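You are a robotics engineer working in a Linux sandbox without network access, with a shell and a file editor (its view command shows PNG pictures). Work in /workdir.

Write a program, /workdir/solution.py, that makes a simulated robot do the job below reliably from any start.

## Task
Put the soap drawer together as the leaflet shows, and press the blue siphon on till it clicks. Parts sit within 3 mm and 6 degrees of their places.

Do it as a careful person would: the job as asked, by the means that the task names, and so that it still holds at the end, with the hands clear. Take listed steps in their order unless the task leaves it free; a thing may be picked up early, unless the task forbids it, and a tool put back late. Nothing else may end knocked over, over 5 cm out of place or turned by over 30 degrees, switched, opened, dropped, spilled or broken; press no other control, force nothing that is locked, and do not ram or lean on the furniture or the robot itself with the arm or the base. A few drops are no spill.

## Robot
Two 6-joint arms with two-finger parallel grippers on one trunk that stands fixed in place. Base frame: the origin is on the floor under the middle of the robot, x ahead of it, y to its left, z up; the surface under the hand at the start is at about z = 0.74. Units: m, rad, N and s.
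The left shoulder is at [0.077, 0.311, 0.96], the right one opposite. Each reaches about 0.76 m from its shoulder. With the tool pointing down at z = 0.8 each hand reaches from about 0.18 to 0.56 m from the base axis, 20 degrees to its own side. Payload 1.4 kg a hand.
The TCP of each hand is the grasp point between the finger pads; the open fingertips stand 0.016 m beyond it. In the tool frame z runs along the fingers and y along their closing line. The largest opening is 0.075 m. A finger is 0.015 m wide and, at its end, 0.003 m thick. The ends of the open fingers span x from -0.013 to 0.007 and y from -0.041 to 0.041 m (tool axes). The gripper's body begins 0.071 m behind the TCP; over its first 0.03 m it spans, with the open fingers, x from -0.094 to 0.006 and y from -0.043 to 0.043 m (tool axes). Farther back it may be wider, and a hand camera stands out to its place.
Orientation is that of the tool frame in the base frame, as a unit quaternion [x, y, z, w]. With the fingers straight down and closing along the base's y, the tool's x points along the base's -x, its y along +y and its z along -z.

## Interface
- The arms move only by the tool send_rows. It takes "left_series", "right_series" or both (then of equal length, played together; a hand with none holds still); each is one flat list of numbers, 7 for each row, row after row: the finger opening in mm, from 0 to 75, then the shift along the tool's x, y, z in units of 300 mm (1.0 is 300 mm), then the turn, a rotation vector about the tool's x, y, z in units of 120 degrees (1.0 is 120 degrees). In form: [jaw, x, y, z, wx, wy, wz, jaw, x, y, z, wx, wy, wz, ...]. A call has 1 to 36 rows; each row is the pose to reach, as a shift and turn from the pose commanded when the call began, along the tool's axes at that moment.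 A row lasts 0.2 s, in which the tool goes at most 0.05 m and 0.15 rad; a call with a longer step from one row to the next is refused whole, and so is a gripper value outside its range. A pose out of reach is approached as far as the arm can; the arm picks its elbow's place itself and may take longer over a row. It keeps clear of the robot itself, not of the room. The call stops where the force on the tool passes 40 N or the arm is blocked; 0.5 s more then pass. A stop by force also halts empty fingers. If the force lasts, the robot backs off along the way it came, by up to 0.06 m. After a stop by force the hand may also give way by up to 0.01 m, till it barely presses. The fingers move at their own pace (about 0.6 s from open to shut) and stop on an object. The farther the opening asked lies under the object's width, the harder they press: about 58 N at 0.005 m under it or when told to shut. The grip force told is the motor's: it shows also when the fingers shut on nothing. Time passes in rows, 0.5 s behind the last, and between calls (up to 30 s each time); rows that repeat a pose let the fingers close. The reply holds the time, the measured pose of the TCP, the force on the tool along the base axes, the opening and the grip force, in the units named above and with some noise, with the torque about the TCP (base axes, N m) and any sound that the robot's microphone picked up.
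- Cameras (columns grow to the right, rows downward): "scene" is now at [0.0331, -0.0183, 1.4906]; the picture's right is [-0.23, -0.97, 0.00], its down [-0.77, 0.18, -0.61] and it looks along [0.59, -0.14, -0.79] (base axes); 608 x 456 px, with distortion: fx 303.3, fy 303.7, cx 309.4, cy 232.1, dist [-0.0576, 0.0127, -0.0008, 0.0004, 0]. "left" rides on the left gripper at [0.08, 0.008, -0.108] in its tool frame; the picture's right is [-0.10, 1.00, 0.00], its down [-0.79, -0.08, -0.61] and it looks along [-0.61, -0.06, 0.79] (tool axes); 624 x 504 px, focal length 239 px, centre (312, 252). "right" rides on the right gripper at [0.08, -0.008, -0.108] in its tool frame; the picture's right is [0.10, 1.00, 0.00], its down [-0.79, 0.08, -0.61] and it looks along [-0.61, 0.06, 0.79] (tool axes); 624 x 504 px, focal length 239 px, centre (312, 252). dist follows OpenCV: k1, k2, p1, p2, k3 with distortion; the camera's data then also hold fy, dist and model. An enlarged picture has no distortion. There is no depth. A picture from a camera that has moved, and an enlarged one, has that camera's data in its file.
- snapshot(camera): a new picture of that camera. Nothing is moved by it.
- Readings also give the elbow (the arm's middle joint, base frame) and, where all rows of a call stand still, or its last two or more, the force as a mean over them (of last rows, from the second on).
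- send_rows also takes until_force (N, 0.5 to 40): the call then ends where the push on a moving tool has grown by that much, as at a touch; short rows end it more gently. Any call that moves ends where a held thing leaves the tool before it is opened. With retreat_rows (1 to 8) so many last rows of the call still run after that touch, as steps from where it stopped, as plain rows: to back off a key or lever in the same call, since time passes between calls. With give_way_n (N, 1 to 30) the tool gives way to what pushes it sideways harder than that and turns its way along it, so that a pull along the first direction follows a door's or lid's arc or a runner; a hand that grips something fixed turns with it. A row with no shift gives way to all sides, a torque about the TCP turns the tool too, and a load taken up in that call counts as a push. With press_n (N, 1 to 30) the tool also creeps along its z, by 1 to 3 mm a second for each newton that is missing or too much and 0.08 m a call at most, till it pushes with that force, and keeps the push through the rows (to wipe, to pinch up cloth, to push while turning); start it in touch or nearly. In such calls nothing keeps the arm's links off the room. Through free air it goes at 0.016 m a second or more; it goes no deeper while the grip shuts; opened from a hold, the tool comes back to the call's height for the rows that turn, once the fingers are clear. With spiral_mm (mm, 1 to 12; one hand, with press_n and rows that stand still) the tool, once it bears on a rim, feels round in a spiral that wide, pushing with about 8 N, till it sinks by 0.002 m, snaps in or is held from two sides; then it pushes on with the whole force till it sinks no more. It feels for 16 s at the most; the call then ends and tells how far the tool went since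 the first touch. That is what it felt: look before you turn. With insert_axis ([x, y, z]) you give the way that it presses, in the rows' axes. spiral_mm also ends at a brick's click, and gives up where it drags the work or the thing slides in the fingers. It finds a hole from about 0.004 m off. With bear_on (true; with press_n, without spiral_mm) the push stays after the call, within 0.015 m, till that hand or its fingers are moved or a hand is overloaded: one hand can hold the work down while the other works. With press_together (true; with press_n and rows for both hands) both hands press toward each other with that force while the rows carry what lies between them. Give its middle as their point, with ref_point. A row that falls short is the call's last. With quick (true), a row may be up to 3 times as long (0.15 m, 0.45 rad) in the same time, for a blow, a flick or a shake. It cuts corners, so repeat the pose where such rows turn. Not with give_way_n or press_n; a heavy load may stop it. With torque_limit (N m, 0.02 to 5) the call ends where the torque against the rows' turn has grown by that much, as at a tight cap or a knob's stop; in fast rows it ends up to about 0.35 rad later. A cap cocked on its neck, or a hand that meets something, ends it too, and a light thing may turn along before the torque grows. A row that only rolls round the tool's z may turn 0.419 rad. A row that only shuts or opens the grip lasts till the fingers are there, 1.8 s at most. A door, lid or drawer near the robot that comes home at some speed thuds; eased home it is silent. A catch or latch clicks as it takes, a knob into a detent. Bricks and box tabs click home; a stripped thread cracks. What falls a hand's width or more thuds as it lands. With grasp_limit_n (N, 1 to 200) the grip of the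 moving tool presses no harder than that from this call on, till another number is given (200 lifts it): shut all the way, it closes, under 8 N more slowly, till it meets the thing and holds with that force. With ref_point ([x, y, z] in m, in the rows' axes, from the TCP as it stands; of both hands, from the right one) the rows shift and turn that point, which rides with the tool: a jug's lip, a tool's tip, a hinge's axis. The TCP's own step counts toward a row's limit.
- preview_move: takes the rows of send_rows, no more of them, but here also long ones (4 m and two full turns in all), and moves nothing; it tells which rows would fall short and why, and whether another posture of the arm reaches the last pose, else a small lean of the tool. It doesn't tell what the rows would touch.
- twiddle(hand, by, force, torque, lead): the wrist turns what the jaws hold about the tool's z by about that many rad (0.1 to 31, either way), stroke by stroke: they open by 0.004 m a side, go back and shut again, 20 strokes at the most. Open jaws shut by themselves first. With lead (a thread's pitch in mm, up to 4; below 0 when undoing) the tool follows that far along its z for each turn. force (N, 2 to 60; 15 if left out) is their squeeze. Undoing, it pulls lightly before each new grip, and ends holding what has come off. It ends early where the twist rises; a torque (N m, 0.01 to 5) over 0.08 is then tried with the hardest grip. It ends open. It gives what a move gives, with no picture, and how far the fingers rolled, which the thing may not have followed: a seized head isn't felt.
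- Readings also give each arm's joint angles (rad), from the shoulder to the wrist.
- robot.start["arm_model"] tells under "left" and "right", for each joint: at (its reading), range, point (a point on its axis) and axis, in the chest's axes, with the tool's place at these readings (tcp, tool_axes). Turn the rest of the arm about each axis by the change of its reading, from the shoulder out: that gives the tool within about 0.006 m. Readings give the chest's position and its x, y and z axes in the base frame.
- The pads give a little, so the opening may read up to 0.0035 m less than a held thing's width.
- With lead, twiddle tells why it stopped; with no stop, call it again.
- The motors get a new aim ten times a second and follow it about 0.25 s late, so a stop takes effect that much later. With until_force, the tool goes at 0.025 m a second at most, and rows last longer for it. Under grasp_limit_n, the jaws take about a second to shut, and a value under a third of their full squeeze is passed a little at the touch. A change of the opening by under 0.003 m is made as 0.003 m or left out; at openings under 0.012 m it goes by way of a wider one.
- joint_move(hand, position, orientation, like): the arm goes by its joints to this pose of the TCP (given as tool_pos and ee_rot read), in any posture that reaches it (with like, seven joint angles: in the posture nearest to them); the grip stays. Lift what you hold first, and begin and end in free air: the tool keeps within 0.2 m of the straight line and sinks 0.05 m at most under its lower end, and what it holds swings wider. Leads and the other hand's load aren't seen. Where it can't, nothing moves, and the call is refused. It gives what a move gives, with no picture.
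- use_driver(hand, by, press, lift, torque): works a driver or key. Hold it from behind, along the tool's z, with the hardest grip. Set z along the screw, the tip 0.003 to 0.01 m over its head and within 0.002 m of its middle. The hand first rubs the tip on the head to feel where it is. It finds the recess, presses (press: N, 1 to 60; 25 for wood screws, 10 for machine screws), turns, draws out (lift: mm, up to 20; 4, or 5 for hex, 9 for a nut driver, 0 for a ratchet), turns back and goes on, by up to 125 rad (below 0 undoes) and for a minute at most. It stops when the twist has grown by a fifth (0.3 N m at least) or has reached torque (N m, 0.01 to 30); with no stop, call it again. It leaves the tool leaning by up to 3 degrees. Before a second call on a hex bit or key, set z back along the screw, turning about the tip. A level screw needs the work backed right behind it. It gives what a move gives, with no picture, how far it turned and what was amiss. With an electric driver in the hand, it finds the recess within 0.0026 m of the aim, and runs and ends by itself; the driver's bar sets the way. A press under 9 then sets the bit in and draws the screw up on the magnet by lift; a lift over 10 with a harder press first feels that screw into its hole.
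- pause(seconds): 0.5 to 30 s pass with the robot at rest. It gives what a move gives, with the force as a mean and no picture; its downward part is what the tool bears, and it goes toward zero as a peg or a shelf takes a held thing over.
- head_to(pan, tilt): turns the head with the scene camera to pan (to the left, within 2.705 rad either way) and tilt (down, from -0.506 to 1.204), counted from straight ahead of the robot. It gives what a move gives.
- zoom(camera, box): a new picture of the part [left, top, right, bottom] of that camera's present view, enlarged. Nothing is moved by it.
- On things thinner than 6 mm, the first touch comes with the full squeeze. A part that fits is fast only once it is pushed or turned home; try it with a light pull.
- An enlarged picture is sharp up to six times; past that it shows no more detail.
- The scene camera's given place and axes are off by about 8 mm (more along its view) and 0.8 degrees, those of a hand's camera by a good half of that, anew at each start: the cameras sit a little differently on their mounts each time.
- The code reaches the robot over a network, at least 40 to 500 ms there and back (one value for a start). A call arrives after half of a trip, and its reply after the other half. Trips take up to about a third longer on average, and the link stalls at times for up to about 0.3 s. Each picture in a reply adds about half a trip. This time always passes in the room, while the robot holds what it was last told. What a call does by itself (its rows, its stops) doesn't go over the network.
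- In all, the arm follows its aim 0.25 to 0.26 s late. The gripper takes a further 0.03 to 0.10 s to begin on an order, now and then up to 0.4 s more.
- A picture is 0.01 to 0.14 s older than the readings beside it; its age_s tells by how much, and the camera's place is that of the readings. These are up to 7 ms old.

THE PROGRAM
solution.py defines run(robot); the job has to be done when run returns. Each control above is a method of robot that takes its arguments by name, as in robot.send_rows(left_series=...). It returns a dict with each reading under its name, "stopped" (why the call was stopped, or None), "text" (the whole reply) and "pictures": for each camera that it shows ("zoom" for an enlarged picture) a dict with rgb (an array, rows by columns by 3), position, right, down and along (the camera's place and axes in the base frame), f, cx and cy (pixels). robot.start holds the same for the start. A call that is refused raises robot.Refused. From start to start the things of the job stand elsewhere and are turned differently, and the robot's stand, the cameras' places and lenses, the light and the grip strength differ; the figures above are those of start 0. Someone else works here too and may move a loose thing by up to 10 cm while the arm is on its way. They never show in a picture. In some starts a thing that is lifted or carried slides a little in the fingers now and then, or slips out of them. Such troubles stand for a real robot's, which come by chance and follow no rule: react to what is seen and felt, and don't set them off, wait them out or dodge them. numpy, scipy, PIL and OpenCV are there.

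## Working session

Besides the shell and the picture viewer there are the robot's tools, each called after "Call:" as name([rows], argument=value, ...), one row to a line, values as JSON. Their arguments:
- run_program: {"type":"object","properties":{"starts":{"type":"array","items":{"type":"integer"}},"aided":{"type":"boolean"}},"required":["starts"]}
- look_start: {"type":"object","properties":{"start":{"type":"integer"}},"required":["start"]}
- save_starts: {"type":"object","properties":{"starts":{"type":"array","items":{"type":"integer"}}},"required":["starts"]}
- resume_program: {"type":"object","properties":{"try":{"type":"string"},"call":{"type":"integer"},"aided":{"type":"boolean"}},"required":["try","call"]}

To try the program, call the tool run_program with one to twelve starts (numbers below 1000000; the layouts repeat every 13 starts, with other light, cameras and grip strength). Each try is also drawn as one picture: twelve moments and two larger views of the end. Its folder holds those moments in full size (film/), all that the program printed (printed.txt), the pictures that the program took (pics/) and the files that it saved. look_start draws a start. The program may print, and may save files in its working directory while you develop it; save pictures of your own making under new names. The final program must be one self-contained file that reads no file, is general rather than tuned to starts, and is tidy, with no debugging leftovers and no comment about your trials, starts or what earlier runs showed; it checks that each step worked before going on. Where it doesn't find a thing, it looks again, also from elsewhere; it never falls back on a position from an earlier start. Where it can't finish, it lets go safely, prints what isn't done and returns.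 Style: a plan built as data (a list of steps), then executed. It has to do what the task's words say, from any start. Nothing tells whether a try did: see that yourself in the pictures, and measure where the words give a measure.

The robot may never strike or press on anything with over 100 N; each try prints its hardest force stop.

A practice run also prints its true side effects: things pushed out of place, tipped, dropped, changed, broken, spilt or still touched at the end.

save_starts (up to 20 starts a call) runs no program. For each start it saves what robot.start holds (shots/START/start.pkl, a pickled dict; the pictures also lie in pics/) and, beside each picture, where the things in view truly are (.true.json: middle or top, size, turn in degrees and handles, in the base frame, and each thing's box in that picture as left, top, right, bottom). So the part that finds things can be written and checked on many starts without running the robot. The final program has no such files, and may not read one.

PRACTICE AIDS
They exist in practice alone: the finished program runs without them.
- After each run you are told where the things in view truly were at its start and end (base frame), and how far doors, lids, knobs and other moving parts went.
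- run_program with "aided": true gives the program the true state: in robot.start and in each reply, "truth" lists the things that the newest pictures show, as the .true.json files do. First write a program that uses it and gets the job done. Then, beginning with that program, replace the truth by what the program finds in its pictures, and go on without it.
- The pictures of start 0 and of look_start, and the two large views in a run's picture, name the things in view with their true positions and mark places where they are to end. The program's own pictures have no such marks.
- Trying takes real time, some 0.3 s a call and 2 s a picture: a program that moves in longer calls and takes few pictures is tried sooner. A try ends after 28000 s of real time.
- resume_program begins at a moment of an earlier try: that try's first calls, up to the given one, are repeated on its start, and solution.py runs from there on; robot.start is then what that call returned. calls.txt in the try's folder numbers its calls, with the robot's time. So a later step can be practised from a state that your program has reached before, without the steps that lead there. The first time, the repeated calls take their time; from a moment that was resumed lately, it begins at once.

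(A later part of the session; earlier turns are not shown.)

```bash
cd /workdir/dev; cat p4*.py p5*.py
```

```text
# ---------------------------------------------------------------- finding the things

TABLE = 0.74
HALF_TURN = spin(z=np.pi)

# take and hold are tool poses in a thing's axes: where the open hand comes down, and where it is once it has shut.
Grip = namedtuple("Grip", "take hold width opening cost")


def pinches(point, closing, leans, width, cost=0.0, room=20):
    """Grips with the fingertips at a point (mm), leaning from above (or from +x) about the closing line by degrees."""
    grips = []
    for y, lean in itertools.product((closing, -closing), leans):
        z = turn(closing * lean * DEG) @ -(FORWARD if closing[2] else UP)
        T = pose(np.c_[np.cross(y, z), y, z], np.array(point) * MM) @ shift(z=-0.01)
        grips.append(Grip(T, T, width, min(75, width + room), cost))
    return grips


def skimming(grips, floor):
    """Grips for a thing that lies with +x up, moved so that the fingertips just clear a floor (mm)."""
    def moved(grip):
        corners = hand_shape(round(grip.opening)).corners
        T = shift(x=(floor + 0.2) * MM - place(grip.hold, corners[corners[:, 2] > 0])[:, 0].min()) @ grip.hold
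        return grip._replace(take=T, hold=T)

    return [moved(grip) for grip in grips]


def swivelled(grips, up):
    """Grips for far things: the hand comes down askew, and its fingers swivel the thing into line as they shut."""
    askew = []
    for grip, angle in itertools.product(grips, (-45, -25, 25, 45)):
        pivot = place(grip.hold, (0, 0, 0.003))
        take = shift(*pivot) @ spin(*np.array(up) * angle * DEG) @ shift(*-pivot) @ grip.hold
        askew.append(grip._replace(take=take, opening=75, cost=2.5 + abs(angle) / 20))
    return askew


class Thing(Frame):
    """A loose thing: its model, its colour, the ways in which it can rest on the table and be held.

    alike: turns that leave it the same. flip: the half turn that leaves only its outline the same.
    mark: (dark points, points beside them, normal) of a patch that tells the two apart.
    berths: (thing, pose in it) where it may sit. slanted: it lies neither there nor at rest on the table.
    """

    def __init__(self, name, shape, hue, grips=(), rests=(np.eye(4),), alike=(np.eye(4),), flip=None, mark=None):
        super().__init__(name, shape)
        self.hue, self.grips, self.alike, self.flip, self.mark = hue, grips, np.array(alike), flip, mark
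        self.rests = [lifted(T, TABLE - place(T, shape.corners)[:, 2].min()) for T in rests]
        self.evidence, self.berths, self.slanted, self.dropped_at = 0.0, [], False, None

    @property
    def known(self):
        return self.local is not None and getattr(self.parent, "known", True)

    @property
    def middle(self):
        return place(self.T, self.shape.middle)

    @property
    def corners(self):
        return place(self.T, self.shape.corners)

    def settled(self):
        """The pose at rest on the table that is nearest to the present one."""
        turned = self.T @ self.alike
        rest, k = max(itertools.product(self.rests, range(len(turned))), key=lambda r: r[0][2, :3] @ turned[r[1], 2, :3])
        R = turned[k, :3, :3] @ rest[:3, :3].T
        T = spin(z=np.arctan2(R[1, 0] - R[0, 1], R[0, 0] + R[1, 1])) @ rest
        return shift(*(self.middle - place(T, self.shape.middle))[:2]) @ T @ inv(self.alike[k])


def make_things():
    X, Y = FORWARD, LEFT
    leans = (-50, -40, -30, -20, -10, 0, 10, 20, 30, 40, 50)
    walls = [grip for x, y in itertools.product((-95, -22, 22, 95), (-58.5, 0, 58.5)) for ledge in [x < 0 and y <= 0]
             for grip in pinches((x, y + ledge * (1.5 if y else -1.5), 42), Y, (-45, -25, 0, 25, 45), 3 + 3 * ledge,
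                                 3 * np.hypot(x, y) * MM)]
    walls += [grip for y in (-29, 29) for grip in pinches((118.5, y, 42), X, (-45, -25, 0, 25, 45), 3, 0.4)]

    plate = pinches((0, 0, 58), X, leans, 3) + pinches((0, 0, 64), X, (-90, -65, 65, 90), 3, 1.5, 12)
    for z, angles in ((41, (0, 30, 60, 90)), (25, (60, 90, 120)), (9, (90, 120, 150, 180))):
        plate += pinches((0, -18, z), X, angles, 3, 1.5, 12)
    plate += skimming(pinches((0, 0, 61), Y, (45, 50, 70, 90), 23.8, 1.5, 14), -1.5)
    plate += skimming(pinches((0, 0, 30), Y, (50, 70, 90, 110, 130), 54.4, 2, 14), -1.5)
    plate += skimming([grip for y in (-20, 20) for grip in pinches((0, y, 25), UP, (-25, 0, 25), 50.3, 2, 12)], -1.5)

    fin = pinches((-24, 0, 12.5), Y, leans, 6) + pinches((-24, 0, 12.5), X, leans, 30, 1.5, 14)
    fin += [grip for x in (-40, 40) for grip in pinches((x, 0, 2), Y, (-40, 0, 40), 54, 3, 12)]
    tube = pinches((0, 0, 54), Y, (0, 10, 20), 18, 0, 16) + pinches((-1.7, 0, 50), Y, (-45, -50, -56, -62), 18)
    tube += pinches((-1.7, 0, 34), Y, (-45, -60, -75, -90, -105, -120, -135), 18)
    tube += pinches((0, 0, 59), Y, (0, -30, -60, -90), 18, 2, 8) + pinches((0, 0, 9), Y, (-90, -120, -150, 180), 18, 2, 8)
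    tube += swivelled(pinches((-1.7, 0, 34), Y, (-45, -135), 18), X)
    edge = [grip for y in (-25, 0, 25) for grip in pinches((0, y, 68), X, leans, 14, 0.03 * abs(y), 24)]
    edge += swivelled(pinches((0, 0, 68), X, (-58, -45, 45, 58), 14), UP)
    edge += skimming([grip for y in (-28.35, 28.35)
                      for grip in pinches((0, y, 37), Y, (40, 45, 52, 70, 90, 110, 130), 14.7, 1.5, 16)], 7)

    ring = barrel(0, 0, [(MM, 0)], 12)
    bore = (2.5 * ring, 7.4 * ring, -UP)
    bar = [box([-7], (-35, -15, 15, 35), z) * MM for z in ((17, 24), (36, 43))] + [-X]
    flat, either_way = [spin(y=np.pi / 2)], [np.eye(4), HALF_TURN]
    things = [Thing("tray", tray_shape(), "white", walls, flip=HALF_TURN),
              Thing("block", block_shape(), None),
              Thing("gauge", plate_shape(GREEN), "green", plate, flat, either_way),
              Thing("divider", plate_shape(GREY), "grey", plate, flat, either_way),
              Thing("cover", cover_shape(), "blue", fin, flip=HALF_TURN),
              Thing("front", front_shape(), "dark", edge, [np.eye(4), spin(y=-np.pi / 2)], flip=HALF_TURN, mark=bar),
              Thing("siphon", siphon_shape(), "blue", tube, flat + [np.eye(4)],
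                    [spin(z=a * DEG) for a in range(0, 360, 15)], lifted(spin(x=np.pi), 0.068), bore)]
    things = {thing.name: thing for thing in things}
    for name, x in (("gauge", -0.03), ("divider", 0.03)):
        things[name].berths.append((things["block"], shift(x, 0, 0.008)))
        things[name].parent, things[name].local = things[name].berths[0]
    return things


def hue_masks(view, tray=None):
    """For each kind of colour, which pixels have it. The table's wood sets the white balance.

    tray: a coarse mask of the tray, inside which only its tint tells the grey plate from shaded white.
    """
    sample = view.smooth[::6, ::6].reshape(-1, 3)
    wood = sample[sample[:, 0] > 1.45 * sample[:, 2] + 5]
    wood = np.median(wood, 0) if len(wood) else np.array(WOOD)
    logs = np.log((view.smooth + 6) / (wood + 6) * (np.array(WOOD) + 6)).astype(np.float32)
    light = logs.mean(2) - np.log(np.array(WOOD) + 6).mean()
    kinds = np.log(np.array([WOOD, (128, 128, 126), (85, 125, 175), (100, 150, 115)]) + 6).astype(np.float32)
    kinds -= kinds.mean(1, keepdims=True)
    kind = (logs @ kinds.T - 0.5 * dot(kinds, kinds)).argmax(2)
    plain = kind == 1
    grey, dark = plain & (abs(light) < 0.5), plain & (light < 0.1)
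    if tray is not None and tray.any():
        tray = cv2.resize(cv2.dilate(tray.astype(np.uint8), np.ones((3, 3))), tuple(view.size)) > 0
        tint = cv2.GaussianBlur(logs[..., 2] - logs[..., :2].mean(2), (0, 0), 2)
        tinted = plain & (tint > np.median(tint[tray]) + 0.05)
        grey, dark = np.where(tray, tinted, grey), np.where(tray, tinted & dark, dark)
    return {"blue": kind == 2, "green": kind == 3, "white": plain & (light > -0.2), "grey": grey, "dark": dark}


def outline_match(view, mask, corners):
    """How well the outlines of many sets of corner points fill the mask and end where it ends."""
    pixels = view.pixels(corners).astype(np.float32)
    ways = barrel(0, 0, [(1, 0)], 12)[:, :2].astype(np.float32)
    rim = np.take_along_axis(pixels, (pixels @ ways.T).argmax(1)[..., None], 1)
    after = np.roll(rim, -1, 1)
    middle = rim.mean(1, keepdims=True)
    weight = np.tile(norm(after - rim, axis=2), 3)
    outward = np.tile(unit((after - rim)[..., ::-1] * [1, -1]), (1, 3, 1))
    rim = np.hstack([rim + k * (after - rim) for k in (0.17, 0.5, 0.83)])

    def share(spots):
        values = cv2.remap(mask, spots.astype(np.float32), None, cv2.INTER_LINEAR, borderValue=0.5)
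        return dot(values, weight) / (weight.sum(1) + 1e-6)

    filled = (share(middle + 0.85 * (rim - middle)) + share(middle + 0.45 * (rim - middle))) / 2
    return filled - share(rim + (2 + 0.06 * norm(rim - middle, axis=2).mean(1)[:, None, None]) * outward)


def guess_poses(view, thing, riders, others, count=2):
    """The poses on the table at which a thing and what rides on it best match the colours in a view."""
    masks, hidden = hue_masks(view), np.zeros(view.rgb.shape[:2], np.uint8)
    for other in others:
        if other.hue:
            cv2.fillConvexPoly(hidden, cv2.convexHull(view.pixels(other.corners).astype(np.int32)), 1)
    parts = []
    for part in [thing] if thing.hue else riders:
        mask = masks[part.hue].astype(np.float32)
        mask[(hidden > 0) & ((mask < 1) | (part.hue != "green"))] = 0.5
        hull = part.shape.corners[ConvexHull(part.shape.corners).vertices]
        hull = hull[np.unique((hull / 0.004).round(), axis=0, return_index=True)[1]]
        parts.append((cv2.GaussianBlur(mask, (0, 0), 1), hull if part is thing else place(part.local, hull)))
    if not parts:
        return []
    step = max(0.003, np.sort(np.ptp(parts[0][1], axis=0))[1] / 12)
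    yaws = np.array([spin(z=a) for a in np.arange(0, 360 if thing.flip is None else 180, 7.5) * DEG])
    poses = []
    for rest in thing.rests:
        middle = place(rest, (parts[0][1].min(0) + parts[0][1].max(0)) / 2)
        spots = np.stack(np.meshgrid(np.arange(0.18, 0.8, step), np.arange(-0.55, 0.55, step), middle[2:]), -1)[:, :, 0]
        spots = spots[cv2.remap(parts[0][0], view.pixels(spots).astype(np.float32), None, cv2.INTER_LINEAR) > 0.55]
        spots = spots[::len(spots) // 1200 + 1]
        turned = np.tile(yaws @ shift(*-middle) @ rest, (len(spots), 1, 1, 1))
        turned[..., :3, 3] += spots[:, None]
        poses.append(turned.reshape(-1, 4, 4))
    poses = np.vstack(poses)
    if not len(poses):
        return []
    score = np.concatenate([np.mean([outline_match(view, mask, place(some, hull)) for mask, hull in parts], 0)
                            for some in np.array_split(poses, len(poses) // 4000 + 1)])
    best = []
    while len(best) < count and score.max() > max(0.25, 0.6 * best[0][0] if best else 0):
        k = score.argmax()
        best.append((score[k], poses[k]))
        apart = norm(place(poses, thing.shape.middle) - place(poses[k], thing.shape.middle), axis=1)
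        score[(apart < 0.3 * thing.shape.radius) & (abs(dot(poses[:, :3, :3].swapaxes(1, 2), poses[k, :3, :3].T)).sum(1) > 2.8)] = 0
    return best


def guess_slanted(views, thing, bodies, count=5):
    """Poses at any slant, near where a thing fell, that best cover the unexplained patches of its colour."""
    rng = np.random.default_rng(0)
    ways = barrel(0, 0, [(1, 0)], 12)[:, :2]
    hull = thing.shape.corners[ConvexHull(thing.shape.corners).vertices]
    hull = hull[np.unique((hull / 0.004).round(), axis=0, return_index=True)[1]]
    skin = thing.shape.dots[rng.choice(len(thing.shape.dots), 40)]
    skin = np.vstack([skin, (skin + thing.shape.middle) / 2])[:60]
    clues, seeds = [], []
    for view in views:
        grid = np.stack(np.meshgrid(*(np.arange(1.5, size, 4) for size in view.size)), -1)
        depth, _, which = (a.reshape(grid.shape[:2] + a.shape[1:]) for a in render(view, grid.reshape(-1, 2), bodies))
        taken = np.isin(which, [k for k, body in enumerate(bodies) if getattr(body, "hue", thing.hue) == thing.hue])
        patch = hue_masks(view, which == 0)[thing.hue][1::4, 1::4]
        patch &= cv2.dilate(taken.astype(np.uint8), np.ones((3, 3))) == 0
        patch &= norm((view.on_level(grid, TABLE + 0.03) - thing.dropped_at)[..., :2], axis=2) < 0.16
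        patch = cv2.morphologyEx(patch.astype(np.uint8), cv2.MORPH_OPEN, np.ones((2, 2))) > 0
        away = cv2.distanceTransform((~patch & ~taken).astype(np.uint8), cv2.DIST_L2, 3) * 4
        scale = view.f / norm(view.camera.T[:3, 3] - thing.dropped_at)
        spots = grid[patch][rng.permutation(patch.sum())[:100]]
        clues.append((view, depth, away / scale, spots @ ways.T, scale, patch.sum() * 16 / scale ** 2))
        seeds += [view.on_level(spots, TABLE + height) for height in (0.01, 0.03, 0.05, 0.07)]
    seeds = np.vstack(seeds)
    if not len(seeds):
        return []

    def merit(poses, blur):
        corners, points, total = place(poses, hull), place(poses, skin), 0
        for view, depth, away, spots, scale, area in clues:
            reach = (view.pixels(corners) @ ways.T).max(1)
            if len(spots):
                outside = (spots - reach[:, None]).max(2) / scale
                total = total + area * np.clip(1 - outside / blur, 0, 1).mean(1)
            column, row = np.moveaxis(np.clip(view.pixels(points) / 4, 0, np.array(depth.shape[::-1]) - 1).astype(int), -1, 0)
            shown = norm(points - view.camera.T[:3, 3], axis=2) < depth[row, column] + MM
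            size = np.prod(np.sort(reach[:, :6] + reach[:, 6:], 1)[:, [0, -1]], 1) / scale ** 2
            total = total - 1.5 * size * (shown * np.minimum(1, away[row, column] / blur)).mean(1)
        return total - 0.2 * np.maximum(0, TABLE - corners[..., 2].min(1))

    def poses_of(turns, middles):
        poses = np.tile(np.eye(4), (len(middles), 1, 1))
        poses[:, :3, :3] = turns.as_matrix()
        poses[:, :3, 3] = middles - turns.apply(thing.shape.middle)
        return poses

    turns = Rotation.random(6000, random_state=0)
    middles = seeds[rng.choice(len(seeds), 6000)] + rng.normal(0, 0.008, (6000, 3))
    best = np.argsort(-merit(poses_of(turns, middles), 0.01))[:40]
    for size in np.geomspace(1, 0.08, 22):
        family = np.repeat(best, 30)
        jitter = rng.normal(0, size, (len(family), 6)) * spread(0.006, 14) * (np.arange(len(family)) % 30 > 0)[:, None]
        turns, middles = Rotation.from_rotvec(jitter[:, 3:]) * turns[family], middles[family] + jitter[:, :3]
        merits = merit(poses_of(turns, middles), 0.0015 + 0.008 * size)
        best = merits.reshape(-1, 30).argmax(1) + np.arange(0, len(family), 30)
    guesses = []
    for T in poses_of(turns, middles)[best[np.argsort(-merits[best])]]:
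        if all(norm(place(T, hull)[:, None] - place(other, hull), axis=2).min(1).max() > 0.006 for other in guesses):
            guesses.append(T)
    return guesses[:count]


def mark_evidence(view, thing, bodies):
    """Above zero where the view shows that the thing is the right way round, below where it is flipped."""
    dark, beside, normal = thing.mark
    total = 0.0
    for sign, T in ((1, thing.T), (-1, thing.T @ thing.flip)):
        points = place(T, np.vstack([dark, beside]))
        sight = view.camera.T[:3, 3] - points
        pixels, facing = view.pixels(points), unit(sight[0]) @ T[:3, :3] @ normal
        clear = render(view, pixels, bodies)[0] > norm(sight, axis=1) - 0.04
        if facing > 0.2 and view.inside(pixels, 2).all() and clear.all():
            light = view.read(pixels).mean(1) + 4
            contrast = np.log(np.median(light[len(dark):]) / np.median(light[:len(dark)]))
            total += sign * facing * np.clip((contrast - 0.2) / 0.15, -1, 1)
    return total


# ---------------------------------------------------------------- the arms

SHOULDER = np.array([0.06, -0.3, 0.96])
UPPER_ARM, FOREARM, ELBOW_BEND, WRIST_LINK = 0.264, 0.2522, 0.2402, 0.074
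WRIST_TO_TCP = np.array([0.0443, 0, 0.166])
LOWEST = np.array([-2.4, -1.4, 0.3, -1.55, 0.05, -2.04])
HIGHEST = np.array([2.4, 2.0, 3.0, 1.55, 3.09, 2.04])
JOINT_MARGIN = np.array([0.1, 0.1, 0.32, 0.09, 0.1, 0.09])


def joints_for(T):
    """The right arm's joint angles for one or many tool poses. Out of reach, the elbow is below its range."""
    x, z = T[..., :3, 0], T[..., :3, 2]
    wrist = T[..., :3, 3] - T[..., :3, :3] @ WRIST_TO_TCP - SHOULDER
    swing = np.arctan2(wrist[..., 1], wrist[..., 0])
    out = np.stack([np.cos(swing), np.sin(swing), 0 * swing], -1)
    pitch = np.arctan2(dot(z, out), z[..., 2]) % (2 * np.pi)
    yaw = np.arccos(np.clip(dot(z, np.cross(UP, out)), -1, 1))
    a = dot(wrist, out) - 0.02 - WRIST_LINK * np.sin(pitch)
    b = wrist[..., 2] - WRIST_LINK * np.cos(pitch)
    bend = np.arccos(np.clip((a * a + b * b - UPPER_ARM ** 2 - FOREARM ** 2) / (2 * UPPER_ARM * FOREARM), -1, 1))
    lift = np.arctan2(a, b) - np.arctan2(FOREARM * np.sin(bend), UPPER_ARM + FOREARM * np.cos(bend))
    level = out * np.cos(pitch)[..., None] - UP * np.sin(pitch)[..., None]
    roll = np.arctan2(dot(np.cross(level, x), z), dot(level, x))
    return np.stack([swing, lift, bend + ELBOW_BEND, pitch - lift - bend - ELBOW_BEND, yaw, roll], -1)


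def chain(q):
    """The right arm's tool pose, and its shoulder, elbow and two wrist points, at some joint angles."""
    swing, pitch = turn(q[0] * UP), q[1:4].sum()
    points = [SHOULDER + swing @ [0.02, 0, 0]]
    for length, angle in ((UPPER_ARM, q[1]), (FOREARM, q[1] + q[2] - ELBOW_BEND), (WRIST_LINK, pitch)):
        points.append(points[-1] + length * swing @ [np.sin(angle), 0, np.cos(angle)])
    axes = swing @ Rotation.from_euler("YXZ", [pitch, q[4] - np.pi / 2, q[5]]).as_matrix()
    return pose(axes, points[-1] + axes @ WRIST_TO_TCP), np.array(points)


def between(start, end, metres=0.025, radians=0.11):
    """Poses on the straight way from start (left out) to end."""
    way = gap(start, end)
    count = int(max(norm(way[:3]) / metres, norm(way[3:]) / radians)) + 1
    return [nudged(start, way * k / count) for k in range(1, count + 1)]


def camera_pose(picture):
    axes = np.c_[picture["right"], picture["down"], picture["along"]]
    return pose(Rotation.from_matrix(axes).as_matrix(), picture["position"])


class Arm:
    """One arm and its camera. Poses are true ones: what the camera fits have shown corrects the readings."""

    def __init__(self, robot, side):
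        self.robot, self.side, self.reply = robot, side, robot.start
        self.mirror = np.diag([1, -1 if side == "left" else 1, 1, 1.0])
        self.command, self.home, self.jaw = self.reading, self.reading, 75.0
        self.errors, self.residual, self.sightings = np.zeros(9), np.zeros(6), []
        self.tool = Frame(side + " hand", hand_shape(75), self.reading)
        mount = inv(self.reading) @ camera_pose(robot.start["pictures"][side])
        self.camera = Frame(side + " camera", None, mount, self.tool)
        self.lens = {key: robot.start["pictures"][side][key] for key in ("f", "cx", "cy", "rgb")}
        self.located, self.heard_click = False, False

    @property
    def reading(self):
        axes = Rotation.from_quat(self.reply[self.side + "_ee_rot"]).as_matrix()
        return pose(axes, self.reply[self.side + "_tool_pos"])

    @property
    def opening(self):
        return self.reply[self.side + "_opening"] / MM

    @property
    def angles(self):
        return joints_for(self.mirror @ self.reading @ self.mirror)

    def solve(self, T):
        """The joint readings at which the tool truly has these poses."""
        return joints_for(shift(*-self.errors[6:]) @ self.mirror @ T @ self.mirror) - self.errors[:6]

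    def pose_at(self, q, errors=None):
        errors = self.errors if errors is None else errors
        return self.mirror @ shift(*errors[6:]) @ chain(q + errors[:6])[0] @ self.mirror

    def bones(self, q):
        """Points along the links, the hand and the camera."""
        T, joints = chain(q)
        links = [np.linspace(a, b, 4) for a, b in zip(joints, joints[1:])]
        return place(self.mirror, np.vstack(links + [place(T, [(0, 0, 0), (-0.04, 0, -0.08), (0.07, 0, -0.11)])]))

    def strain(self, T):
        """How near the joints come to their limits at these poses; infinite out of safe reach."""
        q = self.solve(T)
        room = np.minimum(q - LOWEST, HIGHEST - q) - JOINT_MARGIN
        return np.where(room.min(-1) > 0, (np.maximum(0, 1 - room / 0.35) ** 2).sum(-1), np.inf)

    def learn(self):
        """Notes that the tool's present pose is borne out by its camera."""
        self.sightings = [s for s in self.sightings if norm(s[0] - self.angles) > 0.25] + [(self.angles, self.tool.local)]
        self.calibrate()
        self.located = True

    def best_errors(self, change=np.eye(4)):
        """The joint offsets and shoulder shift that best explain all sightings (moved by change), and the misfits."""
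        sigma, noise = np.r_[np.full(6, 2 * DEG), 0.006, 0.006, 0.006], spread(0.002, 0.4)
        rows, misses = [np.eye(9)], [-self.errors / sigma]
        for q, seen in self.sightings:
            now = self.pose_at(q)
            slopes = [gap(now, self.pose_at(q, self.errors + 0.01 * step)) / 0.01 for step in np.diag(sigma)]
            rows.append(np.transpose(slopes) / noise[:, None])
            misses.append(gap(now, change @ seen) / noise)
        rows, misses = np.vstack(rows), np.concatenate(misses)
        step = np.linalg.lstsq(rows, misses, rcond=None)[0]
        return self.errors + sigma * step, misses - rows @ step

    def calibrate(self):
        self.errors = self.best_errors()[0]
        self.residual = gap(self.pose_at(self.angles), self.tool.local)

    def send(self, commands, jaws, touching=False, **options):
        """Runs through commanded poses. Returns why the arm stopped, or None."""
        for first in range(0, len(commands), 24):
            rows = []
            for T, jaw in zip(commands[first:first + 24], jaws[first:]):
                step = inv(self.command) @ T
                rows += [jaw, *step[:3, 3] / 0.3, *turn_of(step[:3, :3]) / (120 * DEG)]
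            self.reply = self.robot.send_rows(**{self.side + "_series": [float(v) for v in rows]}, **options)
            self.command, self.jaw = T, jaw
            self.heard_click |= bool(re.search(r"heard:.*(snap|click)", self.reply["text"]))
            if self.reply["stopped"]:
                self.command = self.reading
                break
        if not touching:
            self.command = nudged(self.command, 0.5 * gap(self.command, self.reading))
        self.tool.local = nudged(self.pose_at(self.angles), self.residual)
        self.tool.shape = hand_shape(round(self.opening))
        if "left the tool" in (self.reply["stopped"] or ""):
            raise Trouble(f"it slipped out of the {self.side} hand")
        return self.reply["stopped"]

    def move(self, *goals, jaw=None, pace=0.025, **options):
        """Takes the tool along straight lines through the goals, while the opening changes evenly to jaw."""
        commands = [self.command]
        for goal in goals:
            q = self.solve(nudged(goal, -self.residual))
            if ((q < LOWEST) | (q > HIGHEST)).any():
                raise Trouble(f"the {self.side} arm cannot reach")
            commands += between(commands[-1], self.mirror @ chain(q)[0] @ self.mirror, pace)
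        jaws = np.linspace(self.jaw, self.jaw if jaw is None else jaw, len(commands))
        return self.send(commands[1:] + commands[-1:], [*jaws[1:], jaws[-1]], **options)

    def settle(self, goal):
        """Comes down on a pose with every joint turning the same way as last time, so that friction repeats itself."""
        def aside(height, share):
            return self.pose_at(self.solve(lifted(goal, height)) + share * np.array([0.01, 0, 0, 0, 0.02, 0.02]))

        return self.move(aside(0.01, 1), aside(0.01, 1), aside(0.005, 0.3), lifted(goal, 0.002), goal)

    def rise(self, height):
        """Lifts the hand straight up by height, or as far as the joints allow."""
        ways = np.array([lifted(self.tool.T, height * share) for share in (1, 0.75, 0.5, 0.25)])
        q = self.solve(ways)
        ways = ways[((q > LOWEST + 0.03) & (q < HIGHEST - 0.03)).all(1)]
        if len(ways) and self.move(ways[0], pace=0.015):
            raise Trouble(f"the {self.side} hand is caught")

    def swing(self, path, jaw=None):
        """Takes the arm through a row of joint angles."""
        commands = [self.command]
        for q in path:
            commands += between(commands[-1], self.mirror @ chain(q)[0] @ self.mirror, 0.04, 0.13)
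        self.residual, self.located = np.zeros(6), False
        if self.send(commands[1:] + commands[-1:], [self.jaw if jaw is None else jaw] * len(commands)):
            raise Trouble(f"the {self.side} arm met something on its way")

    def grip(self, jaw):
        self.send([self.command] * 2, [jaw] * 2, touching=True)

    def zoom(self, left, top, right, bottom):
        box = [float(v) for v in (left, top, right, bottom)]
        return self.robot.zoom(camera=self.side, box=box)["pictures"]["zoom"]

    def snapshot(self):
        return View(self.robot.snapshot(camera=self.side)["pictures"][self.side], self.camera)

    def panorama(self):
        """The half of the picture that the fingers leave free, at twice the size."""
        height, width = self.lens["rgb"].shape[:2]
        tiles = [self.zoom(left, 0, left + width / 2, height / 2) for left in (0, width / 2)]
        first, second = (tile["rgb"].astype(float) for tile in tiles)
        second *= np.median((first[:, -3:] + 1) / (second[:, :3] + 1), axis=(0, 1))
        return View(dict(tiles[0], rgb=np.hstack([first, second]).clip(0, 255).astype(np.uint8)), self.camera)

    def close_up(self, points):
        """An enlarged view of the points, or None if most of them are out of sight."""
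        whole = View(self.lens, self.camera)
        pixels = whole.pixels(points)
        if whole.inside(pixels).mean() < 0.6:
            return None
        low, high = pixels.min(0).clip(0), np.minimum(pixels.max(0), whole.size)
        half = whole.size / 2 * np.clip(((high - low + 16) / whole.size).max(), 1 / 6, 1)
        middle = np.clip((low + high) / 2, half, whole.size - half)
        return View(self.zoom(*(middle - half), *(middle + half)), self.camera)

    def find_own_fingers(self):
        """Corrects the camera's place on the hand from the outlines of the fingertips."""
        sights = []
        for jaw in (40, 75):
            self.grip(jaw)
            fingers = Frame("fingers", hand_shape(self.opening, True), np.eye(4), self.tool)
            sights.append((View(self.zoom(222, 180, 402, 325), self.camera), fingers))
        told = self.camera.local
        for reaches in ((40, 12, 6), (6, 4)):
            for view, fingers in sights:
                looseness = spread(0.003, 0.05) if len(reaches) > 2 else spread(0.001, 0.1)
                agreement = fit([(view, fingers)], [fingers], {self.camera: looseness}, reaches)[fingers][0]
        if agreement < 0.4:
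            self.camera.local = told
        return agreement >= 0.4
```

```bash
cd /workdir/dev; cat p6*.py
```

```text
# ---------------------------------------------------------------- keeping track of the bench

ON_TABLE = spread([0.002, 0.002, 1e-6], [1e-4, 1e-4, 1])
IN_SLOT = spread([0.001, 0.002, 0.0005], [0.5, 1.5, 1])
AT_A_SLANT = spread(0.0015, 2)
IN_SEAT = spread(0.0001, 0.1)
IN_HAND = spread([0.001, 0.0004, 0.001], [0.5, 1, 0.5])
LOOKOUTS = ((0.53, 0.12), (0.43, 0.0), (0.6, 0.22), (0.45, 0.3), (0.3, 0.35), (0.68, 0.0), (0.3, 0.0))
SEEN, ENOUGH_POINTS = 0.42, 20


def footprint_room(points, trays):
    """For each tray pose, how far points stay from the tray's outline with its front on."""
    local = place(inv(trays), points)
    body = np.maximum(abs(local[..., 0]) - 0.12, abs(local[..., 1]) - 0.06)
    front = np.maximum(abs(local[..., 0] + 0.131) - 0.012, abs(local[..., 1]) - 0.072)
    return body.min(-1), np.minimum(body, front).min(-1)


class Bench:
    """What is known of the things on the table, and the looking and moving about that keeps it true."""

    def __init__(self, robot):
        self.arms = [Arm(robot, "left"), Arm(robot, "right")]
        self.things = make_things()
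        self.tray = self.things["tray"]
        self.mount = Frame("robot's mount", Shape([(box((0, 155), (-430, 430), (780, 900)), BLACK)]), np.eye(4))
        self.mishaps = 0
        self.leaflet, self.leaflet_foot = None, np.zeros((0, 3))

    @property
    def known(self):
        return [thing for thing in self.things.values() if thing.known]

    @property
    def resting(self):
        return [thing for thing in self.known if not self.holder(thing)]

    @property
    def doubtful(self):
        """The things of which it is not yet sure which way round they are."""
        return [thing for thing in self.known if thing.parent is None and thing.flip is not None and thing.evidence < 0.4]

    @property
    def bodies(self):
        return self.known + [arm.tool for arm in self.arms]

    def other(self, arm):
        return self.arms[1 - self.arms.index(arm)]

    def holder(self, thing):
        return next((arm for arm in self.arms if thing.parent is arm.tool), None)

    def riders(self, frame):
        return [thing for thing in self.things.values() if thing.parent is frame]

    def whims(self, shape):
        """Small extra costs by place, arm and grip that change after each mishap, so that a failed way isn't repeated."""
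        rng, size = np.random.default_rng(self.mishaps), min(2, max(0, self.mishaps - 1))
        return size * (rng.random((shape[0], 1, 1, 1)) / 2 + rng.random((1, shape[1], 1, shape[3])))

    def obstacles(self, without=None):
        things = [thing for thing in self.known if not thing.rides_on(without)]
        return things + [self.mount] + ([self.leaflet] if self.leaflet else [])

    # ------------------------------------------------------------ looking

    def looseness(self, thing):
        if thing.parent is None:
            return AT_A_SLANT if thing.slanted else ON_TABLE
        if thing.parent is self.tray:
            return IN_SEAT
        return IN_SLOT if isinstance(thing.parent, Thing) else IN_HAND

    def refit(self, views, free, reaches=(10, 4), things=None):
        """Fits things (all, if none are named) and the free frames to the views."""
        sights = [(view, thing) for view in views for thing in things or self.known
                  if view.inside(view.pixels(place(thing.T, thing.shape.dots))).any()]
        return fit(sights, self.bodies, free, reaches, 96) if sights else {}

    def lock_on(self, arm):
        """Finds the hand's true pose, after a long move, from the resting things that its camera shows."""
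        view, guess = arm.snapshot(), arm.tool.local
        doubt = spread(0.006, 1.2) if len(arm.sightings) > 2 else spread(0.012, 2.5)
        marks = self.refit([view], {arm.tool: doubt}, (30, 12, 5), self.resting)
        if not any(agreement > SEEN and count > ENOUGH_POINTS for agreement, count in marks.values()):
            arm.tool.local = guess
        return view

    def look(self, arm, points, watcher=None, threaded=False):
        """Fits everything around some points from close up. Returns the things that are not where they should be."""
        views, free = [], {arm.tool: spread(0.0008, 0.25)}
        if not arm.located:
            views, free = [self.lock_on(arm)], {arm.tool: spread(0.003, 0.7)}
        views.append(arm.close_up(points) or arm.snapshot())
        if watcher:
            views += filter(None, [watcher.close_up(points)])
            free[watcher.tool] = spread(0.001, 0.15)
        held = [thing for thing in self.riders(arm.tool) if not threaded]
        if held:
            self.refit(views, free, things=self.resting)
            self.follow_slide(held[0], views)
        self.marks = self.refit(views, free | {thing: self.looseness(thing) for thing in self.known})
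        self.views = views
        lost = self.contradicted(self.marks)
        if len(lost) < sum(count > ENOUGH_POINTS for _, count in self.marks.values()):
            arm.learn()
        return lost

    def follow_slide(self, thing, views):
        """Finds a held thing again if it has slid in the fingers."""
        def trial(start, looseness, reaches):
            thing.local = start
            agreement, count = self.refit(views, {thing: looseness}, reaches, [thing]).get(thing, (0, 0))
            return (agreement - 0.25) * count, agreement, thing.local

        before = thing.local
        tries = [trial(before, IN_HAND, (10, 4))]
        if tries[0][1] < 0.7:
            for slide, twist in itertools.product((0, 0.006), (-0.2, 0, 0.2)):
                start = shift(z=slide) @ spin(y=twist) @ before
                tries.append(trial(start, IN_HAND * [4, 1, 4, 1, 5, 1], (30, 10, 4)))
        best = max(tries, key=lambda t: t[0])
        thing.local = best[2] if best[0] > 1.2 * tries[0][0] + 10 and best[1] > SEEN else before

    def least_agreement(self, thing):
        """The agreement below which a thing counts as gone. Grey and wood show badly, and so does all in the tray."""
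        faint = thing.hue in (None, "grey") or (thing is not self.tray and thing.known and self.tray.known
                                                and footprint_room(thing.middle[None], self.tray.T)[0] < 0)
        return 0.65 * SEEN if faint else SEEN

    def contradicted(self, marks):
        return [thing for thing, (agreement, count) in marks.items()
                if count > ENOUGH_POINTS and agreement < self.least_agreement(thing)]

    def forget(self, things):
        for thing in things:
            if thing.parent not in things + [self.tray] and (thing.hue or self.riders(thing)):
                thing.parent, thing.local, thing.evidence = None, None, 0.0

    def search(self, thing, views, free=None, slanted=False):
        """Looks for a thing, with what rides on it, all over the views. Returns whether it was found."""
        riders, free = self.riders(thing), free or {}
        guesses = [(None, T, False) for view in views for _, T in guess_poses(view, thing, riders, self.known)]
        if slanted:
            guesses += [(None, T, True) for T in guess_slanted(views, thing, self.bodies)]
        if thing.flip is not None:
            guesses += [(None, T @ thing.flip, slant) for _, T, slant in guesses]
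        guesses += [(base, T, False) for base, T in thing.berths if base.known]
        before, tries = [frame.local for frame in free], [(0, (None, None, False), [frame.local for frame in free])]
        for thing.parent, thing.local, thing.slanted in guesses:
            looseness = IN_SLOT if thing.parent else 2.5 * self.looseness(thing)
            marks = self.refit(views, free | {thing: looseness}, (14, 5), [thing] + riders).values()
            score = sum(a * n for a, n in marks) / (sum(n for _, n in marks) + ENOUGH_POINTS) - 0.06 * thing.slanted
            if not (slanted and self.is_buried(thing)):
                tries.append((score, (thing.parent, thing.local, thing.slanted), [frame.local for frame in free]))
            for frame, local in zip(free, before):
                frame.local = local
        score, (thing.parent, thing.local, thing.slanted), poses = max(tries, key=lambda t: t[0])
        if score < (0.55 if thing is self.tray else self.least_agreement(thing)) or not self.in_sight(thing, views):
            thing.parent, thing.local = None, None
            return False
        for frame, local in zip(free, poses):
            frame.local = local
        return True

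    def is_buried(self, thing):
        """Whether a thing's pose has it sunk into the table or passing through something else."""
        others = [other for other in self.known if other is not thing and other is not thing.parent]
        return (thing.corners[:, 2].min() < TABLE - 0.003
                or any(thing.shape.touches(inv(other.T) @ thing.T, other.shape, -0.0027) for other in others))

    @staticmethod
    def in_sight(thing, views):
        return any(view.inside(view.pixels(place(thing.T, thing.shape.dots))).mean() > 0.85 for view in views)

    def tell_ends(self, thing, views):
        """Decides between a thing's pose and the flipped one that has the same outline."""
        results = []
        for T in (thing.local, thing.local @ thing.flip):
            thing.local = T
            marks = self.refit(views, {thing: ON_TABLE}, (10, 4), [thing])
            results.append((thing.local, marks.get(thing, (0, 0))[0]))
        thing.local = results[0][0]
        if thing.mark:
            thing.evidence += sum(mark_evidence(view, thing, self.bodies) for view in views)
        else:
            thing.evidence += np.clip(10 * (results[0][1] - results[1][1]), -1, 1)
        if thing.evidence < 0:
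            thing.local, thing.evidence = results[1][0], -thing.evidence

    def note_leaflet(self, view):
        """Takes what is pale and far back on the table for the leaflet, which leans away from the robot."""
        spots = box(np.arange(0.6, 0.86, 0.005), np.arange(-0.42, 0.42, 0.005), [TABLE])
        pale = cv2.morphologyEx(hue_masks(view)["white"].astype(np.uint8), cv2.MORPH_OPEN, np.ones((9, 9)))
        for thing in self.known:
            outline = cv2.convexHull(view.pixels(thing.corners).astype(np.int32))
            cv2.polylines(cv2.fillConvexPoly(pale, outline, 0), [outline], True, 0, 14)
        seen = cv2.remap(pale, view.pixels(spots)[None].astype(np.float32), None, cv2.INTER_NEAREST)[0]
        self.leaflet_foot = np.vstack([self.leaflet_foot, spots[seen > 0]])
        if len(self.leaflet_foot) > 100:
            solid = np.vstack([self.leaflet_foot, self.leaflet_foot + [0.07, 0, 0.27]]) / MM
            self.leaflet = Frame("leaflet", Shape([(solid, WHITE)]), np.eye(4))

    def survey(self, needed):
        """Looks over the table with the empty hands, from one place after another, till all things are found."""
        arms = [arm for arm in self.arms if not self.riders(arm.tool)]
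        for thing in self.things.values():
            if thing.dropped_at is not None:
                self.find_dropped(thing)
        for x, y in LOOKOUTS:
            for arm in arms:
                busy = [] if len(arms) == 2 else [self.other(arm).angles]
                self.gaze(arm, (x, -y * arm.mirror[1, 1], TABLE), busy)
            views = self.take_in_table(arms)
            for thing in self.things.values():
                if views and not thing.known and thing.parent is None:
                    self.search(thing, views)
            for thing in self.doubtful:
                self.tell_ends(thing, self.close_ups(arms, thing.corners))
            free = {arm.tool: spread(0.002, 0.4) for arm in arms}
            self.refit(views, free | {thing: self.looseness(thing) for thing in self.resting}, things=self.resting)
            if len(self.known) == len(self.things) and not self.doubtful:
                if self.leaflet is None:
                    for view in views:
                        self.note_leaflet(view)
                return
        for thing in needed:
            if not thing.known:
                raise Trouble(f"the {thing.name} is nowhere to be seen")

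    def close_ups(self, arms, points):
        return [view for view in (arm.close_up(points) for arm in arms if arm.located) if view]

    def find_dropped(self, thing):
        """Looks from above and from the side at where a thing fell."""
        spot = np.r_[thing.dropped_at[:2], TABLE + 0.02]
        for near in sorted(self.arms, key=lambda arm: arm.mirror[1, 1] * spot[1]):
            self.gaze(near, spot)
            self.gaze(self.other(near), spot)
            self.gaze(near, spot, [self.other(near).angles], overhead=True)
            views = self.take_in_table(self.arms)
            if not self.tray.known:
                self.search(self.tray, views)
            views = self.close_ups(self.arms, spot + box((-0.09, 0.09), (-0.09, 0.09), [0]))
            if views and self.tray.known and self.search(thing, views, slanted=True):
                if thing.flip is not None:
                    self.tell_ends(thing, views)
                break
        thing.dropped_at = None

    def take_in_table(self, arms):
        """Wide views from those hands whose true pose could be found. Forgets things that have gone."""
        views = []
        for arm in arms:
            view, first = arm.panorama(), not arm.sightings
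            if first and not self.first_sight(arm, view):
                continue
            if not first and not arm.located:
                self.lock_on(arm)
            self.refit([view], {arm.tool: spread(0.003, 0.7)}, things=self.resting)
            arm.learn()
            views.append(view)
        if all(arm.sightings for arm in self.arms) and self.leaflet is None:
            self.anchor()
        marks = self.refit(views, {thing: self.looseness(thing) for thing in self.resting}, things=self.resting)
        self.forget(self.contradicted(marks))
        return views

    def first_sight(self, arm, view):
        """Finds a hand's pose from the tray, which the first hand to see it puts on the map."""
        known, self.tray.local = self.tray.local, None
        found = self.search(self.tray, [view], {arm.tool: spread(0.01, 2.5)})
        if known is not None:
            if found:
                seen = max((self.tray.local, self.tray.local @ HALF_TURN), key=lambda T: T[:3, 0] @ known[:3, 0])
                arm.tool.local = known @ inv(seen) @ arm.tool.local
            self.tray.local = known
        return found

    def anchor(self):
        """Shifts and turns the whole map so that it agrees best with both arms' readings."""
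        def misfits(x, y, angle):
            return np.concatenate([arm.best_errors(shift(x, y) @ spin(z=angle))[1] for arm in self.arms])

        now = misfits(0, 0, 0)
        slopes = np.transpose([misfits(*step) - now for step in 0.001 * np.eye(3)]) / 0.001
        x, y, angle = np.linalg.lstsq(slopes, -now, rcond=None)[0]
        change = shift(x, y) @ spin(z=angle)
        for frame in self.bodies:
            if frame.parent is None:
                frame.local = change @ frame.local
        for arm in self.arms:
            arm.sightings = [(q, change @ T) for q, T in arm.sightings]
            arm.calibrate()

    # ------------------------------------------------------------ moving about

    def is_clear(self, shape, T, obstacles, margin=0.0):
        if place(T, shape.corners)[:, 2].min() < TABLE + margin:
            return False
        return not any(shape.touches(inv(thing.T) @ T, thing.shape, margin) for thing in obstacles)

    def arms_apart(self, arm, q, other_q, room):
        return norm(arm.bones(q)[:, None] - self.other(arm).bones(other_q), axis=2).min() > room

    def travel(self, arm, goal, jaw=None):
        """Swings an arm to a pose by the lowest way that is clear for the hand and what it holds."""
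        def raised(q, height):
            above = arm.solve(lifted(arm.pose_at(q), height))
            return above if ((above > LOWEST + 0.02) & (above < HIGHEST - 0.02)).all() else q - np.eye(6)[1] * 2.2 * height

        start, end = arm.angles, arm.solve(goal)
        if abs(end - start).max() < 0.05 and jaw is None:
            return
        obstacles, there = self.obstacles(arm.tool), self.other(arm).angles
        loads = [(hand_shape(round(max(arm.opening, jaw or 0))), np.eye(4))]
        loads += [(thing.shape, thing.local) for thing in self.riders(arm.tool)]
        heights = sorted(itertools.product((0, 0.03, 0.06, 0.1, 0.16), repeat=2), key=sum)
        for margin, (first, second) in itertools.product((0.016 if len(arm.sightings) > 2 else 0.03, 0.005), heights):
            corners = [start, raised(start, first), raised(end, second), end]
            path = np.vstack([np.linspace(a, b, int(abs(b - a).max() / 0.05) + 2)[1:]
                              for a, b in zip(corners, corners[1:]) if abs(b - a).max() > 1e-3] + [end])
            for q in path:
                T = arm.pose_at(q)
                room = min(margin, 0.4 * min(norm(T[:3, 3] - P[:3, 3]) for P in (arm.tool.T, goal)) - 0.004)
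                if not (all(self.is_clear(shape, T @ local, obstacles, room) for shape, local in loads)
                        and self.arms_apart(arm, q, there, 0.11)):
                    break
            else:
                return arm.swing(path[::-2][::-1], jaw)
        raise Trouble(f"no clear way for the {arm.side} arm")

    def gaze(self, arm, target, avoid=(), overhead=False):
        """Aims a hand's camera at a point from high on its own side, clear of some postures of the other arm."""
        side = np.array([1, -arm.mirror[1, 1]])
        stands = [target[:2] + side * back for back in ((-0.05, 0.02), (-0.1, 0.06), (-0.1, 0.14)) if overhead]
        stands += [side * xy for xy in ((0.22, 0.33), (0.2, 0.42), (0.3, 0.5), (0.16, 0.5), (0.3, 0.6), (0.2, 0.62))]
        for room, stand, z in itertools.product((0.2, 0.15), stands, np.arange(1.2, 0.97, -0.02)):
            eye = np.r_[stand, z]
            ahead = unit(target - eye)
            across = unit(np.cross(UP, ahead))
            T = pose(np.c_[np.cross(across, ahead), across, ahead], eye) @ spin(y=0.2) @ shift(-0.08, 0, 0.108)
            if (T[2, 3] > TABLE + 0.15 and arm.strain(T) < np.inf
                    and all(self.arms_apart(arm, arm.solve(T), q, room) for q in avoid)):
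                return self.travel(arm, T, None if arm.jaw == 75 else 75)
        self.travel(arm, arm.home)
```

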